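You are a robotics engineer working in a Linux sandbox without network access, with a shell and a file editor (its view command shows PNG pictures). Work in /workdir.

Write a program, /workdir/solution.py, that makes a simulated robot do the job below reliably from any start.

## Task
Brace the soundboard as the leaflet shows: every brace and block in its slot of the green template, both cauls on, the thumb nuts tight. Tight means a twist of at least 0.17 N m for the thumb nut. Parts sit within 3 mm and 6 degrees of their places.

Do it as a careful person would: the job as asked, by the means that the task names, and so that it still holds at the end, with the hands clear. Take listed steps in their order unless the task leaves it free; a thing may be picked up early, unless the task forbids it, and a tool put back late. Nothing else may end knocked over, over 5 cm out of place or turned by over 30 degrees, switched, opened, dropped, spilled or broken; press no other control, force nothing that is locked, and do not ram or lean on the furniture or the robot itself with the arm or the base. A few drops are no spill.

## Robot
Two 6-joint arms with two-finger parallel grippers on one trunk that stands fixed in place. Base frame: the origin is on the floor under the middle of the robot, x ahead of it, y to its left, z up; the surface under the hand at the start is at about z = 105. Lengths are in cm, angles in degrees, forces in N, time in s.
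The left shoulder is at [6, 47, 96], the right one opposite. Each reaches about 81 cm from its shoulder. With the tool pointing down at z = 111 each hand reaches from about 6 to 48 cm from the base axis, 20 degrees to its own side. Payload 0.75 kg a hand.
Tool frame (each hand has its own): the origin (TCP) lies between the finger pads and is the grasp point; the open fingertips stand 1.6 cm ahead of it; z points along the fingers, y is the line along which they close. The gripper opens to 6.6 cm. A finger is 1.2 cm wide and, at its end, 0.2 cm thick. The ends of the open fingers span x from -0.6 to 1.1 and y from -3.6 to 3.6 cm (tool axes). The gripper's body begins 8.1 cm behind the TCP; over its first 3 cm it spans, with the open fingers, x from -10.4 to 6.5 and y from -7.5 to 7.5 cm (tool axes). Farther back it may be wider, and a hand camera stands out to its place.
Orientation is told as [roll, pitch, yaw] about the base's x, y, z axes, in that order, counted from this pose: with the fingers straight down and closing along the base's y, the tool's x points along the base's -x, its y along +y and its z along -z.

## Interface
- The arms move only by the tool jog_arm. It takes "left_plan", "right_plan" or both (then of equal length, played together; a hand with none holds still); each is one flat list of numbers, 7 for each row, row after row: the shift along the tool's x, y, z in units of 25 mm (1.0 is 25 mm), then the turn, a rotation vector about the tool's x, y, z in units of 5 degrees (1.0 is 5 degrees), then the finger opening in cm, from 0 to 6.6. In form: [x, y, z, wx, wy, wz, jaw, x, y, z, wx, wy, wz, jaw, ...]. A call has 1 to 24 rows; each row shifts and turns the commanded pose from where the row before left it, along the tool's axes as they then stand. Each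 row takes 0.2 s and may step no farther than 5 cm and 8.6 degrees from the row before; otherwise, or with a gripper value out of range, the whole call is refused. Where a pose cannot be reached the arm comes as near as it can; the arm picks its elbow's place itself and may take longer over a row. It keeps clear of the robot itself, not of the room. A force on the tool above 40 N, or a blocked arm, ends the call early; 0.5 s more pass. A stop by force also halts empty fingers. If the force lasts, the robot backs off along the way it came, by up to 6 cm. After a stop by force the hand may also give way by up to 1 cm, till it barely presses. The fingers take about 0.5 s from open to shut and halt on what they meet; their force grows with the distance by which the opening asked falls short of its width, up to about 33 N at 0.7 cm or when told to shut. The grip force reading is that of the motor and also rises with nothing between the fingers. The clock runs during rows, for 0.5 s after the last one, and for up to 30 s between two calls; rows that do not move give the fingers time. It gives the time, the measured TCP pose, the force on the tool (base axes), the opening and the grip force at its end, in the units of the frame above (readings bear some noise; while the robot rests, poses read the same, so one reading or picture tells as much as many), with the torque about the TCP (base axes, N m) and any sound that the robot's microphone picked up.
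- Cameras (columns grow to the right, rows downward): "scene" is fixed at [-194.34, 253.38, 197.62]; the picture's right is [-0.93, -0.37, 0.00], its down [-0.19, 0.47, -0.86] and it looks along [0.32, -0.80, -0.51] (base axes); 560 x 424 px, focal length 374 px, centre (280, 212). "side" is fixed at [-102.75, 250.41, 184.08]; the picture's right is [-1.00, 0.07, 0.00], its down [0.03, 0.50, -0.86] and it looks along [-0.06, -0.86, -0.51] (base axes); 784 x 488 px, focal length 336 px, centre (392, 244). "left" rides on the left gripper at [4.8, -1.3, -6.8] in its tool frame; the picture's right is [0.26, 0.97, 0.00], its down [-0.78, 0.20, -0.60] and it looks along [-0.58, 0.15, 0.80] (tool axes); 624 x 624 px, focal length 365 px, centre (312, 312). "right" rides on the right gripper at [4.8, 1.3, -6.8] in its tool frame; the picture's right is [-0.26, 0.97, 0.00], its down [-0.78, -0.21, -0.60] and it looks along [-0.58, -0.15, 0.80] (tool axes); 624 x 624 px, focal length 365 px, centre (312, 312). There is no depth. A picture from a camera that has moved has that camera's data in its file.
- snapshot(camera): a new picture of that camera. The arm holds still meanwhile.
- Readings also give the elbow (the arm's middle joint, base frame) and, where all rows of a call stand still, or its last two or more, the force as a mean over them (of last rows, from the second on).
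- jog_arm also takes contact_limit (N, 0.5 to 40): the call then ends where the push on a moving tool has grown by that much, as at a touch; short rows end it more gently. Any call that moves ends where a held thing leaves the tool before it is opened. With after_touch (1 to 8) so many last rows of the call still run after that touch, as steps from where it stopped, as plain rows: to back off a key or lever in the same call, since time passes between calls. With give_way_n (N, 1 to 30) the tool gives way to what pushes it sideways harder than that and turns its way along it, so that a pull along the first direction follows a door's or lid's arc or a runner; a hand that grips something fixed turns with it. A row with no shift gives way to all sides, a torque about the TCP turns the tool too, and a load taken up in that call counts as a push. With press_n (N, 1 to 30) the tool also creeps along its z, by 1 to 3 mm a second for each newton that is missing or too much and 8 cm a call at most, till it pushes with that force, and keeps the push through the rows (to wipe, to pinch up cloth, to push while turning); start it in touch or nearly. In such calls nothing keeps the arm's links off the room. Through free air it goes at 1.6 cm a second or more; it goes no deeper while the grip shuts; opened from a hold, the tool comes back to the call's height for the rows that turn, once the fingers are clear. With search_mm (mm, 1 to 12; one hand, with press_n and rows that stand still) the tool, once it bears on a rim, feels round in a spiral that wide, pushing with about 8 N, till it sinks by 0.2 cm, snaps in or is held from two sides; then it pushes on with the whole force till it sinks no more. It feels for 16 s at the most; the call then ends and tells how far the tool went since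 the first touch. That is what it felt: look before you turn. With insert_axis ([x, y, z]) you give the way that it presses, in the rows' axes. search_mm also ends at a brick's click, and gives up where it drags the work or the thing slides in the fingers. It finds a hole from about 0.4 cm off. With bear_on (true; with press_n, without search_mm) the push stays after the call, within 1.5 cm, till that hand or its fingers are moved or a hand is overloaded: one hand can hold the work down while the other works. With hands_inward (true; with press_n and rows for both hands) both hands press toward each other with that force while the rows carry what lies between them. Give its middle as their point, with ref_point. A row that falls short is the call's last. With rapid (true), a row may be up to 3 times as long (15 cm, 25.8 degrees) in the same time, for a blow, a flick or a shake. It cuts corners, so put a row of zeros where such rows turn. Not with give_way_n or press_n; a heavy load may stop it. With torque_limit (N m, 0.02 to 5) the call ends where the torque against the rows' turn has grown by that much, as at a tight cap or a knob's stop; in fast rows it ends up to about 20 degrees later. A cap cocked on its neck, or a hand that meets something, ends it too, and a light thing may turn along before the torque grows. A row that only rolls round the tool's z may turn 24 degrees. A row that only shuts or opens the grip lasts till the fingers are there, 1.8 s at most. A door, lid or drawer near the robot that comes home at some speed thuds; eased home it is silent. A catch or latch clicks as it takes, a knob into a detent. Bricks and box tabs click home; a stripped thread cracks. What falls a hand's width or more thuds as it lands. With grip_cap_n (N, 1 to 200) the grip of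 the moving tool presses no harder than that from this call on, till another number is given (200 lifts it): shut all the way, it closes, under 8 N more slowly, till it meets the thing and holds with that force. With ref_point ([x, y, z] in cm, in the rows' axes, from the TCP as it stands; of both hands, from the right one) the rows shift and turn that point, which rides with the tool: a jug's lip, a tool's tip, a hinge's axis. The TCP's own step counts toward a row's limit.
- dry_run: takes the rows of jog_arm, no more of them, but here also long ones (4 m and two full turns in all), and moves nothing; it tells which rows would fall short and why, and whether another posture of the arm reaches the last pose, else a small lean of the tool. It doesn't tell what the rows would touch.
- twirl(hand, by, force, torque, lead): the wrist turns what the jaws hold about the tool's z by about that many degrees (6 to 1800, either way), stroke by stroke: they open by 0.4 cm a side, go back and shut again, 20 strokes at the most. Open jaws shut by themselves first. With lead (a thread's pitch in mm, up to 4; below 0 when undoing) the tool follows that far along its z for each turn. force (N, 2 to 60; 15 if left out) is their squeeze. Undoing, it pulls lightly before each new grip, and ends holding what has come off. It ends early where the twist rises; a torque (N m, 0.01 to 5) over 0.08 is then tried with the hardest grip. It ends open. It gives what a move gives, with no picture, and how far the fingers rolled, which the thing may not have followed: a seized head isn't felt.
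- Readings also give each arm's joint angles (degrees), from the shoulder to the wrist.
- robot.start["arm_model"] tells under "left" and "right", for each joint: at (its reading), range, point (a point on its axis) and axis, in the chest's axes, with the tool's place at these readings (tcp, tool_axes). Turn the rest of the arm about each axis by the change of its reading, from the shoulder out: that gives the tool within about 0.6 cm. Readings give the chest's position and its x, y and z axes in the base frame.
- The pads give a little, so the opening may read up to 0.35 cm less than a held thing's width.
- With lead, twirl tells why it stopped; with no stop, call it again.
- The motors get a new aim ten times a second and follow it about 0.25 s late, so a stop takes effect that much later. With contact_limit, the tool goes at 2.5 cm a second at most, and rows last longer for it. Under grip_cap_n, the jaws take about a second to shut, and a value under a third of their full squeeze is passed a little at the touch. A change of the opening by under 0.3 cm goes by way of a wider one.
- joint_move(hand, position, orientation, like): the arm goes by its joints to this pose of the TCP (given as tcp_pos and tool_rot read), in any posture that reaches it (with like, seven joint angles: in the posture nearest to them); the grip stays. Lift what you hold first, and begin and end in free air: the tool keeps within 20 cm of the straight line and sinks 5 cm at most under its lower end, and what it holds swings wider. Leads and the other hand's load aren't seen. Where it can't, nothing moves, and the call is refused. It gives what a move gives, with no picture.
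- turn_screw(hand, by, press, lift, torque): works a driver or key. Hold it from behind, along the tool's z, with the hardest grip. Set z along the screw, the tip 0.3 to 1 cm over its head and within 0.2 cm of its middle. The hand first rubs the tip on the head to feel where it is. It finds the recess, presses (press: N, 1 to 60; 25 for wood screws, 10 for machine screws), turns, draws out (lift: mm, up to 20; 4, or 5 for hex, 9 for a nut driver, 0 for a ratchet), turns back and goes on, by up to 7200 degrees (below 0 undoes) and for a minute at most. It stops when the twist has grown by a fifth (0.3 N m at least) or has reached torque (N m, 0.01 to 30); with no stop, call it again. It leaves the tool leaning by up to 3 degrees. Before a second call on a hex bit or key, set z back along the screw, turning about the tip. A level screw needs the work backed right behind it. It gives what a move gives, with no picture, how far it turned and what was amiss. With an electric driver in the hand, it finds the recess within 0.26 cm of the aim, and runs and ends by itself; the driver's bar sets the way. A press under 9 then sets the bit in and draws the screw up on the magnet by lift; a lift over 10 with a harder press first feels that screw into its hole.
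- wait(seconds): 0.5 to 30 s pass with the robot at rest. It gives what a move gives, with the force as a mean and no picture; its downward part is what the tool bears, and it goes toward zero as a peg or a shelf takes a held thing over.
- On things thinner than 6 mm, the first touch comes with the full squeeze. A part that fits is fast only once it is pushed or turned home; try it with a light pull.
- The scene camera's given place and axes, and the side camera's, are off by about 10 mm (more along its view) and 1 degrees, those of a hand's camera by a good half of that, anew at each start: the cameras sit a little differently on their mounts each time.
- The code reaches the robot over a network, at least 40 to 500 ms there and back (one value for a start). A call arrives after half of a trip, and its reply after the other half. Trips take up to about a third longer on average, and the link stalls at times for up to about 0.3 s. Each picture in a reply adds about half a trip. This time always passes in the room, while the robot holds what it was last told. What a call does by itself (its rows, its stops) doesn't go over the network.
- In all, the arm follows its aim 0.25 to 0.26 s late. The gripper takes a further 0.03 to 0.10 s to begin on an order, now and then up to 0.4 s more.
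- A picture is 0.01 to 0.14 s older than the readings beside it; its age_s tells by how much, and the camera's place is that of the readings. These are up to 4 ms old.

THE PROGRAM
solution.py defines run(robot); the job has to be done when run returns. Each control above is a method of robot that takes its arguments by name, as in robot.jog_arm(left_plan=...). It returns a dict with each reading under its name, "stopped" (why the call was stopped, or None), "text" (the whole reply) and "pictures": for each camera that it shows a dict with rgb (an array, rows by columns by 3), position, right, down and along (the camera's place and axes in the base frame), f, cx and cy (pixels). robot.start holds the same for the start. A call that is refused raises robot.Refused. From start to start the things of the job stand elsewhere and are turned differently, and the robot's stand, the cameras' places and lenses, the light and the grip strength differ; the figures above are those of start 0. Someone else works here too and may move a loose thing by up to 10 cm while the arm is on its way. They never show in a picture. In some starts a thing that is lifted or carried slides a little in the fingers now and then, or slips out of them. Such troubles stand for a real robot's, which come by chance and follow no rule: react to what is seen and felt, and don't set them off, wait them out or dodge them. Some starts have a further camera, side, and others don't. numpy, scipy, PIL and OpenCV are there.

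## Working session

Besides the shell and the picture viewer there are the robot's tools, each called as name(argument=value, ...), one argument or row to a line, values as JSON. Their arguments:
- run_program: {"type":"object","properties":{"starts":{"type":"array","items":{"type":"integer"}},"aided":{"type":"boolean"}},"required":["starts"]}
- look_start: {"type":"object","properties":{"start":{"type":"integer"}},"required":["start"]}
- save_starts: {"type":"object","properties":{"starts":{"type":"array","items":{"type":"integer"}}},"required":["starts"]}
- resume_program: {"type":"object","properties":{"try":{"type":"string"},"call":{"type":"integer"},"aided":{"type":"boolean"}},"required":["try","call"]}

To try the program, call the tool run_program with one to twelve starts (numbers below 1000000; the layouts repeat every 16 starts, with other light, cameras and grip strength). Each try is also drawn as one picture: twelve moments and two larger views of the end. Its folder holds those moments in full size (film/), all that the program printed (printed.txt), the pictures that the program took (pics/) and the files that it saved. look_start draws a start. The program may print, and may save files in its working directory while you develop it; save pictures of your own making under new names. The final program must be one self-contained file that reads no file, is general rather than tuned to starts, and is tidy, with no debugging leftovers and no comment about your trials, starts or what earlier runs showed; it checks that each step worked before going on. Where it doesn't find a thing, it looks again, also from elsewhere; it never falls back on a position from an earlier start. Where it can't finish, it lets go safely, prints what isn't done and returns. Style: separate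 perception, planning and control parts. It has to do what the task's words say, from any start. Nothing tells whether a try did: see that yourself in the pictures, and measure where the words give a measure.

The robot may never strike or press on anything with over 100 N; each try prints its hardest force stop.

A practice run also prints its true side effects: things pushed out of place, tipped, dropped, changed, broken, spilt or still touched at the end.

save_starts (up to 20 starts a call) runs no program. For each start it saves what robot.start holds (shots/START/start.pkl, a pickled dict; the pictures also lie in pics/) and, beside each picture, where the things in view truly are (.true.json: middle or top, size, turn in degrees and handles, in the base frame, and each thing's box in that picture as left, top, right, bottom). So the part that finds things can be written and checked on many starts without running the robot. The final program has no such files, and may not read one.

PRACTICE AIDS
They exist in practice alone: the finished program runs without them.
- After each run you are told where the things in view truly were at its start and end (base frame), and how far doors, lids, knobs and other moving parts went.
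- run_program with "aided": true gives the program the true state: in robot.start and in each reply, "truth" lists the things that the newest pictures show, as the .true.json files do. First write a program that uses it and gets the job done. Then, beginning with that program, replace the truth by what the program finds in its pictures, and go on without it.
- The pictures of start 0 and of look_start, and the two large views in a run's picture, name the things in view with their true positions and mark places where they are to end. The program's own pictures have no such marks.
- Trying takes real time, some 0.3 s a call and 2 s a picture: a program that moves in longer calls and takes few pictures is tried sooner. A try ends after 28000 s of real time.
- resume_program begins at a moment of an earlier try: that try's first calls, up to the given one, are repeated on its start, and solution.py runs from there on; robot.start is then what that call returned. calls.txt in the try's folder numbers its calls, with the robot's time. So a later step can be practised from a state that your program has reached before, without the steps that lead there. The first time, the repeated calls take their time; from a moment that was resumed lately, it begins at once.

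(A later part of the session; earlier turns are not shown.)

run_program(
  starts=[0,2,7,12],
  aided=true,
)

```text
start 0: the program ran to its end; ended at 164 s after 92 calls; force stops 0; side effects: br x over is still touched; picture: runs/021_start0/film.png
truly, at the start (base frame, cm): lower cross brace middle [47.8, 35.2, 80.8], turned -3.0 degrees; upper cross brace middle [48.3, 38.6, 80.8], turned -1.0 degrees; long tone bar middle [45.5, 61.2, 80.6], turned -46.0 degrees; short tone bar middle [50.5, 47.2, 80.6], turned -120.0 degrees; shoulder bar middle [70.7, 51.8, 80.8], turned -65.0 degrees; finger brace middle [33.4, 32.3, 80.6], turned 0.0 degrees; short brace middle [37.1, 55.8, 80.6], turned -110.0 degrees; finger brace middle [41.9, 46.2, 80.6], turned -20.0 degrees; short brace middle [51.3, 31.6, 80.6], turned -9.0 degrees; neck block middle [56.5, -46.7, 83.0], turned -179.0 degrees; tail block middle [40.1, -46.1, 83.2], turned -122.0 degrees; walnut caul middle [51.1, -19.4, 80.7], turned 4.0 degrees; walnut caul middle [47.9, -28.0, 80.7], turned 1.0 degrees; thumb nut middle [49.3, -41.4, 80.7], turned -39.0 degrees; bracing board middle [50.0, 7.0, 83.3], turned -90.0 degrees
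truly, at the end (base frame, cm): lower cross brace middle [34.7, 7.2, 82.9], turned -45.0 degrees; upper cross brace middle [38.3, 6.2, 83.4], turned -135.0 degrees; short tone bar middle [50.5, 47.2, 80.6], turned -120.0 degrees; shoulder bar middle [70.7, 51.8, 80.8], turned -65.0 degrees; short brace middle [62.1, -40.6, 80.6], turned -129.0 degrees; short brace middle [43.7, -35.3, 80.6], turned -48.0 degrees; neck block middle [56.5, -46.7, 83.0], turned -179.0 degrees; tail block middle [40.1, -46.1, 83.2], turned -122.0 degrees; walnut caul middle [51.1, -19.4, 80.7], turned 4.0 degrees; walnut caul middle [47.9, -28.0, 80.7], turned 1.0 degrees; thumb nut middle [49.3, -41.4, 80.7], turned -39.0 degrees; thumb nut middle [74.8, -27.2, 80.7], turned -55.0 degrees; thumb nut middle [68.3, -27.1, 80.7], turned -145.0 degrees; thumb nut middle [78.9, -34.6, 80.7], turned 43.0 degrees; bracing board middle [36.8, 6.2, 83.1], turned -90.0 degrees; leaflet middle [77.9, 7.0, 93.3], turned -90.0 degrees

start 2: the program ran to its end; ended at 171 s after 95 calls; force stops 0; side effects: br x over is still touched; picture: runs/021_start2/film.png
truly, at the start (base frame, cm): lower cross brace middle [57.1, 47.1, 80.8], turned 159.0 degrees; upper cross brace middle [49.6, 31.8, 80.8], turned -1.0 degrees; long tone bar middle [32.3, 38.4, 80.6], turned 99.0 degrees; short tone bar middle [41.9, 36.5, 80.6], turned -164.0 degrees; shoulder bar middle [55.9, 23.2, 80.8], turned 6.0 degrees; finger brace middle [72.2, 30.0, 80.6], turned -135.0 degrees; short brace middle [72.3, 25.3, 80.6], turned -173.0 degrees; short brace middle [67.6, -46.7, 80.6], turned 23.0 degrees; finger brace middle [39.2, 43.9, 80.6], turned -157.0 degrees; short brace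 middle [35.4, 26.1, 80.6], turned -43.0 degrees; neck block middle [46.2, -58.3, 83.0], turned 116.0 degrees; tail block middle [51.6, -46.3, 83.2], turned 83.0 degrees; walnut caul middle [48.8, -31.1, 80.7], turned -2.0 degrees; walnut caul middle [47.9, -36.3, 80.7], turned 3.0 degrees; thumb nut middle [56.5, -41.3, 80.7], turned 70.0 degrees; thumb nut middle [65.2, -42.5, 80.7], turned 97.0 degrees
truly, at the end (base frame, cm): lower cross brace middle [32.9, -1.2, 82.9], turned -48.0 degrees; upper cross brace middle [36.9, -2.3, 85.2], turned -137.0 degrees; long tone bar middle [32.3, 38.4, 80.6], turned 99.0 degrees; shoulder bar middle [55.9, 23.2, 80.8], turned 6.0 degrees; short brace middle [67.6, -46.7, 80.6], turned 23.0 degrees; short brace middle [59.9, -49.7, 80.6], turned 3.0 degrees; neck block middle [46.2, -58.3, 83.0], turned 116.0 degrees; tail block middle [51.6, -46.3, 83.2], turned 83.0 degrees; walnut caul middle [48.8, -31.1, 80.7], turned -2.0 degrees; walnut caul middle [47.9, -36.3, 80.7], turned 3.0 degrees; thumb nut middle [56.5, -41.3, 80.7], turned 70.0 degrees; thumb nut middle [65.2, -42.5, 80.7], turned 97.0 degrees; thumb nut middle [51.9, -51.4, 80.7], turned 58.0 degrees; thumb nut middle [38.0, -50.3, 80.7], turned 44.0 degrees; bracing board middle [35.3, -2.1, 83.1], turned -92.0 degrees; leaflet middle [77.9, -3.0, 93.3], turned -90.0 degrees

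start 7: the program ran to its end; ended at 118 s after 64 calls; force stops 0; side effects: none; picture: runs/021_start7/film.png
truly, at the start (base frame, cm): lower cross brace middle [55.6, 28.8, 80.8], turned 1.0 degrees; upper cross brace middle [72.3, 49.9, 80.8], turned -14.0 degrees; long tone bar middle [46.0, 46.0, 80.6], turned 54.0 degrees; short tone bar middle [44.4, 34.0, 80.6], turned -6.0 degrees; shoulder bar middle [48.5, 37.5, 80.8], turned 0.0 degrees; finger brace middle [75.5, 41.5, 80.6], turned 174.0 degrees; short brace middle [65.4, 33.1, 80.6], turned 22.0 degrees; finger brace middle [57.2, 57.1, 80.6], turned -2.0 degrees; short brace middle [42.2, 56.2, 80.6], turned 23.0 degrees; neck block middle [73.6, -27.2, 83.0], turned -148.0 degrees; tail block middle [35.6, -32.2, 83.2], turned 166.0 degrees; walnut caul middle [52.2, -24.3, 80.7], turned -1.0 degrees; walnut caul middle [54.4, -35.4, 80.7], turned 3.0 degrees; thumb nut middle [46.2, -43.0, 80.7], turned -21.0 degrees; thumb nut middle [58.3, -46.0, 80.7], turned 100.0 degrees; thumb nut middle [54.1, -55.3, 80.7], turned -4.0 degrees
truly, at the end (base frame, cm): lower cross brace middle [55.6, 28.8, 80.8], turned 1.0 degrees; upper cross brace middle [72.3, 49.9, 80.8], turned -14.0 degrees; long tone bar middle [46.0, 46.0, 80.6], turned 54.0 degrees; short tone bar middle [44.4, 34.0, 80.6], turned -6.0 degrees; shoulder bar middle [48.5, 37.5, 80.8], turned 0.0 degrees; short brace middle [64.1, -47.9, 80.6], turned 71.0 degrees; short brace middle [65.9, -41.5, 80.6], turned -114.0 degrees; neck block middle [73.6, -27.2, 83.0], turned -148.0 degrees; tail block middle [35.6, -32.2, 83.2], turned 166.0 degrees; walnut caul middle [52.2, -24.3, 80.7], turned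 -1.0 degrees; walnut caul middle [54.4, -35.4, 80.7], turned 3.0 degrees; thumb nut middle [46.2, -43.0, 80.7], turned -21.0 degrees; thumb nut middle [58.3, -46.0, 80.7], turned 100.0 degrees; thumb nut middle [54.1, -55.3, 80.7], turned -4.0 degrees; thumb nut middle [53.2, -42.4, 80.7], turned -78.0 degrees; bracing board middle [50.2, 3.4, 83.3], turned -93.0 degrees

start 12: the program ran to its end; ended at 212 s after 104 calls; force stops 0; side effects: br x over is still touched; picture: runs/021_start12/film.png
truly, at the start (base frame, cm): lower cross brace middle [53.4, 25.0, 80.8], turned 4.0 degrees; upper cross brace middle [52.5, 30.4, 80.8], turned -3.0 degrees; long tone bar middle [48.9, 49.6, 80.6], turned -108.0 degrees; shoulder bar middle [46.9, 34.8, 80.8], turned -179.0 degrees; finger brace middle [71.7, 30.7, 80.6], turned -15.0 degrees; neck block middle [34.3, -57.1, 83.0], turned -129.0 degrees; tail block middle [73.3, -39.5, 83.2], turned -26.0 degrees; walnut caul middle [50.3, -29.2, 80.7], turned 0.0 degrees; walnut caul middle [47.1, -34.0, 80.7], turned 3.0 degrees; thumb nut middle [56.4, -45.1, 80.7], turned -49.0 degrees; thumb nut middle [73.0, -29.1, 80.7], turned -58.0 degrees; bracing board middle [50.0, -3.0, 83.3], turned -90.0 degrees
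truly, at the end (base frame, cm): lower cross brace middle [34.5, -1.9, 83.0], turned -46.0 degrees; upper cross brace middle [38.7, -2.5, 83.5], turned -137.0 degrees; long tone bar middle [48.9, 49.6, 80.6], turned -108.0 degrees; shoulder bar middle [46.9, 34.8, 80.8], turned -179.0 degrees; short brace middle [57.7, -57.5, 80.6], turned -53.0 degrees; short brace middle [37.4, -49.3, 80.6], turned -72.0 degrees; neck block middle [34.3, -57.1, 83.0], turned -129.0 degrees; tail block middle [73.3, -39.5, 83.2], turned -26.0 degrees; walnut caul middle [50.3, -29.2, 80.7], turned 0.0 degrees; walnut caul middle [47.1, -34.0, 80.7], turned 3.0 degrees; thumb nut middle [46.7, -39.6, 80.7], turned -90.0 degrees; thumb nut middle [56.4, -45.1, 80.7], turned -49.0 degrees; thumb nut middle [73.0, -29.1, 80.7], turned -58.0 degrees; thumb nut middle [30.8, -44.4, 80.7], turned -24.0 degrees; bracing board middle [36.9, -2.5, 83.1], turned -91.0 degrees; leaflet middle [77.9, -3.0, 93.3], turned -90.0 degrees
```

```bash
cd /workdir/runs; for s in 0 2 7 12; do echo "== $s"; cut -c1-210 021_start$s/notes.txt; done
```

```text
== 0
missing [] 19 (array([-20.48, -63.28]), array([36.62, 60.75]))
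DUMP survey call 41 clock 61.4
  slide left -11.48 0.01 0.00 1.44 [ 0.3 -0.3  4.6]
  slide left -4.80 -1.87 -0.00 1.45 [17.9 -4.9 -8.5]
  slide left 1.81 0.79 0.00 1.45 [ 5.7 10.7 -0.9]
board -13.19 -0.82 0.00 0.00 0.00 0.14
DUMP drawn call 53 clock 82.1
PLACE 0
  votes -2.00
 carry lower cross brace 47.06 35.10 80.80 l(u0 l5) t 86.1
  track ('-0.07 -0.03 -0.14', '0.05 0.00 0.05', '0.99')
  pick miss -0.03 0.02 -0.09 gap 0.77 after 0.02 0.05 -0.02
  hold [0.01 -0.01 -0.10 0.07 -0.12 -0.08 | 0.99] [0.16 0.00 -0.14 0.09 -0.01 -0.04 | 0.97]
  ledge 0.3500000000000085 -0.04 -0.06 -0.17 -0.11 -0.09 0.05
  press -0.00 -0.08 -0.23 -0.22 -0.10 -0.16 [-4.6  7.5  3.1]
  seat ('0.04 -0.09 0.29 0.33 1.24 0.24', '0.04 0.05 0.19 1.47 0.74 0.10', '0.95') TRUE foot 82.0 tilt 1
DUMP p0 call 72 clock 114.9
PLACE 1
  votes -1.00
 carry upper cross brace 47.59 38.50 80.80 l(u0 l0) t 122.2
  track ('-0.09 -0.03 0.01', '0.05 0.00 0.04', '0.99')
  pick miss 0.02 -0.04 0.02 gap 0.79 after 0.05 -0.01 0.11
  hold [0.02 -0.01 -0.11 -0.02 -0.20 0.07 | 0.98] [0.03 -0.01 -0.12 0.06 -0.20 0.07 | 0.98]
  ledge 1.6 0.06 -0.04 1.20 -0.08 0.17 -0.12
  ledge 0.8 -0.10 -0.03 0.39 0.11 0.20 0.12
  ledge 0.3500000000000085 0.10 0.13 0.59 0.72 -0.09 0.02
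  ledge 0.3500000000000085 -0.09 0.19 0.43 0.63 -0.20 0.23
  ledge 0.3500000000000085 0.03 -0.01 0.27 0.32 0.21 0.03
SETBACK the upper cross brace didn't go into its place
DUMP fail call 92 clock 163.8
== 2
missing [] 19 (array([-20.71, -62.93]), array([36.92, 61.1 ]))
DUMP survey call 41 clock 64.6
  slide right -11.71 -0.06 0.00 1.47 [-6.3 -8.   0.1]
  slide right -5.07 1.99 0.00 1.48 [19.4  3.1 -2.2]
  slide right 2.28 -1.09 0.00 1.44 [  2.6 -11.3  -0.2]
board -14.75 0.88 0.00 0.00 0.00 -2.38
DUMP drawn call 55 clock 88.4
PLACE 0
  votes 4.00
 carry lower cross brace 56.49 47.49 80.80 l(u0 l0) t 95.4
  track ('0.10 -0.04 -0.09', '0.05 0.00 0.05', '0.94')
  pick miss 0.04 -0.01 0.05 gap 0.78 after 0.06 -0.01 0.09
  hold [0.03 0.02 -0.09 0.03 -0.02 0.08 | 0.91] [0.10 0.01 -0.12 0.03 0.19 0.05 | 0.98]
  ledge 0.3500000000000085 0.04 0.08 -0.22 0.02 0.07 0.10
  press 0.10 0.03 -0.24 -0.16 -0.25 0.08 [-2.5  5.   3.8]
  seat ('-0.23 0.06 0.11 -0.01 -2.73 0.29', '0.09 0.04 0.14 1.46 1.14 0.15', '0.92') TRUE foot 82.0 tilt 1
DUMP p0 call 75 clock 125.1
PLACE 1
  votes -1.00
 carry upper cross brace 49.08 32.14 80.80 l(u0 l5) t 138.5
  track ('-0.06 -0.03 0.08', '0.05 0.00 0.05', '0.98')
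  pick miss -0.01 0.05 -0.08 gap 0.76 after -0.03 0.03 -0.02
  hold [-0.00 -0.03 -0.09 -0.03 -0.12 0.04 | 0.96] [0.18 -0.02 -0.14 -0.12 0.03 0.08 | 0.97]
  ledge 1.6 -0.08 -0.01 1.51 0.19 0.20 -0.19
  ledge 1.6 0.14 0.09 1.62 0.61 0.24 -0.05
  ledge 1.6 0.08 0.20 1.98 0.94 -0.14 0.09
SETBACK the upper cross brace didn't go into its place
DUMP fail call 95 clock 171.4
== 7
closer ['tail block'] 87.36 28.08 80.00 6.912026058562812
closer ['tail block'] 78.82 -27.04 80.00 5.884443630904963
closer ['tail block'] 36.40 -31.10 80.00 5.0
missing [] 19 (array([-21.69, -63.03]), array([36.75, 61.28]))
DUMP survey call 48 clock 88.8
  slide left -12.00 0.10 0.00 1.45 [ 0.1 -0.5  6. ]
STOP left stopped in row 18 (left hand): the held thing left the tool; the commanded pose is now the measured one
SETBACK the board isn't to be seen
DUMP fail call 64 clock 117.5
== 12
closer ['thumb nut'] 81.76 25.87 80.00 8.18075572633446
closer ['lower cross brace', 'thumb nut'] 53.69 25.30 80.00 15.0
closer ['thumb nut'] 79.34 -38.21 80.00 6.703681873485865
closer ['thumb nut'] 32.30 -43.60 80.00 5.0
missing ['thumb nut'] 18 (array([-20.66, -63.05]), array([37.02, 61.06]))
DUMP survey call 50 clock 93.5
  slide right -11.66 -0.07 0.00 1.44 [-1.  -0.2  3.8]
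  slide right -4.99 2.10 -0.00 1.49 [20.1  4.  -1.5]
  slide right 1.15 -0.70 0.00 1.48 [ 7.1 -9.3 -3.3]
board -13.05 0.63 0.00 0.00 0.00 -1.40
DUMP drawn call 62 clock 117.4
PLACE 0
  votes 2.00
 carry lower cross brace 53.42 25.44 80.80 l(u0 l10) t 124.2
  track ('-0.17 -0.06 -0.03', '0.06 0.00 0.04', '0.98')
  pick miss -0.09 -0.09 -0.02 gap 0.79 after -0.10 -0.06 0.05
  hold [0.00 -0.03 -0.00 0.11 0.03 0.25 | 0.92] [-0.00 -0.04 0.04 0.15 -0.71 0.04 | 0.92]
  ledge 0.3500000000000085 0.02 -0.05 -0.08 0.09 -0.04 -0.06
  press 0.03 -0.08 -0.15 0.00 -0.22 -0.08 [-6.6 12.1  2.2]
  seat ('-0.04 -0.07 0.06 0.58 0.33 0.18', '0.08 0.05 0.17 1.38 0.55 0.12', '0.98') TRUE foot 82.0 tilt 1
DUMP p0 call 81 clock 153.5
PLACE 1
  votes -1.00
 carry upper cross brace 52.41 30.84 80.80 l(u0 l15) t 157.4
  track ('-0.11 -0.05 -0.03', '0.06 0.00 0.05', '0.92')
  pick miss 0.07 -0.07 0.11 gap 0.79 after 0.13 -0.03 0.13
  hold [0.00 0.01 -0.03 0.47 -0.09 0.01 | 0.92] [-0.06 -0.00 0.02 0.54 -0.75 -0.17 | 0.96]
  ledge 1.6 -0.03 -0.04 0.96 -0.00 0.15 -0.12
  ledge 0.8 -0.04 0.15 1.01 0.61 0.04 -0.16
  ledge 0.8 -0.09 -0.02 0.50 0.09 0.25 0.30
  ledge 0.3500000000000085 -0.14 0.08 0.36 0.30 0.14 -0.05
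  ledge 0.3500000000000085 -0.06 0.10 0.54 0.31 0.24 -0.04
  ledge 0.3500000000000085 -0.03 0.09 0.37 0.39 0.15 -0.12
SETBACK the upper cross brace didn't go into its place
DUMP fail call 104 clock 211.7
```

```bash
cd /workdir; ls; ls src dev runs | head -100; wc -l src/*
```

```text
dev
pics
runs
shots
solution.py
src
start0
tmp
dev:
__pycache__
ba0.pkl
ba0.py
ba0.txt
core.py
e1.py
e2.py
err0.py
err1.py
explib.py
fing0.py
geo1.py
geo2.py
kin.py
layouts.pkl
layouts.py
logs.py
mo.pkl
mont.py
off.py
ortho.py
plt.py
rv.py
t_cal.py
t_env.py
t_fm.py
t_goal.py
t_hand.py
t_k.py
t_lag.py
t_log.py
t_nut.py
t_plan.py
t_prof.py
t_shape.py
t_spot.py
t_z.py
x.py

runs:
002_start0
003_start1
004_start0
004_start1
004_start2
004_start3
004_start4
004_start5
004_start6
004_start7
005_start11
005_start12
006_start9
007_start10
007_start11
007_start12
007_start13
007_start14
007_start15
007_start8
007_start9
008_start0
009_start0
009_start11
010_start0
011_start0
012_start0
013_start0
014_start1
014_start6
014_start7
015_start0
016_start0
017_start0
018_start0
019_start0
020_start0
021_start0
021_start12
021_start2
021_start7

src:
a_geometry.py
b_vision.py
c_parts.py
d_scene.py
e_planning.py
f_control.py
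g_rig.py
h_hands.py
i_job.py
   331 src/a_geometry.py
   364 src/b_vision.py
   287 src/c_parts.py
   197 src/d_scene.py
   345 src/e_planning.py
   136 src/f_control.py
   164 src/g_rig.py
   186 src/h_hands.py
    75 src/i_job.py
  2085 total
```

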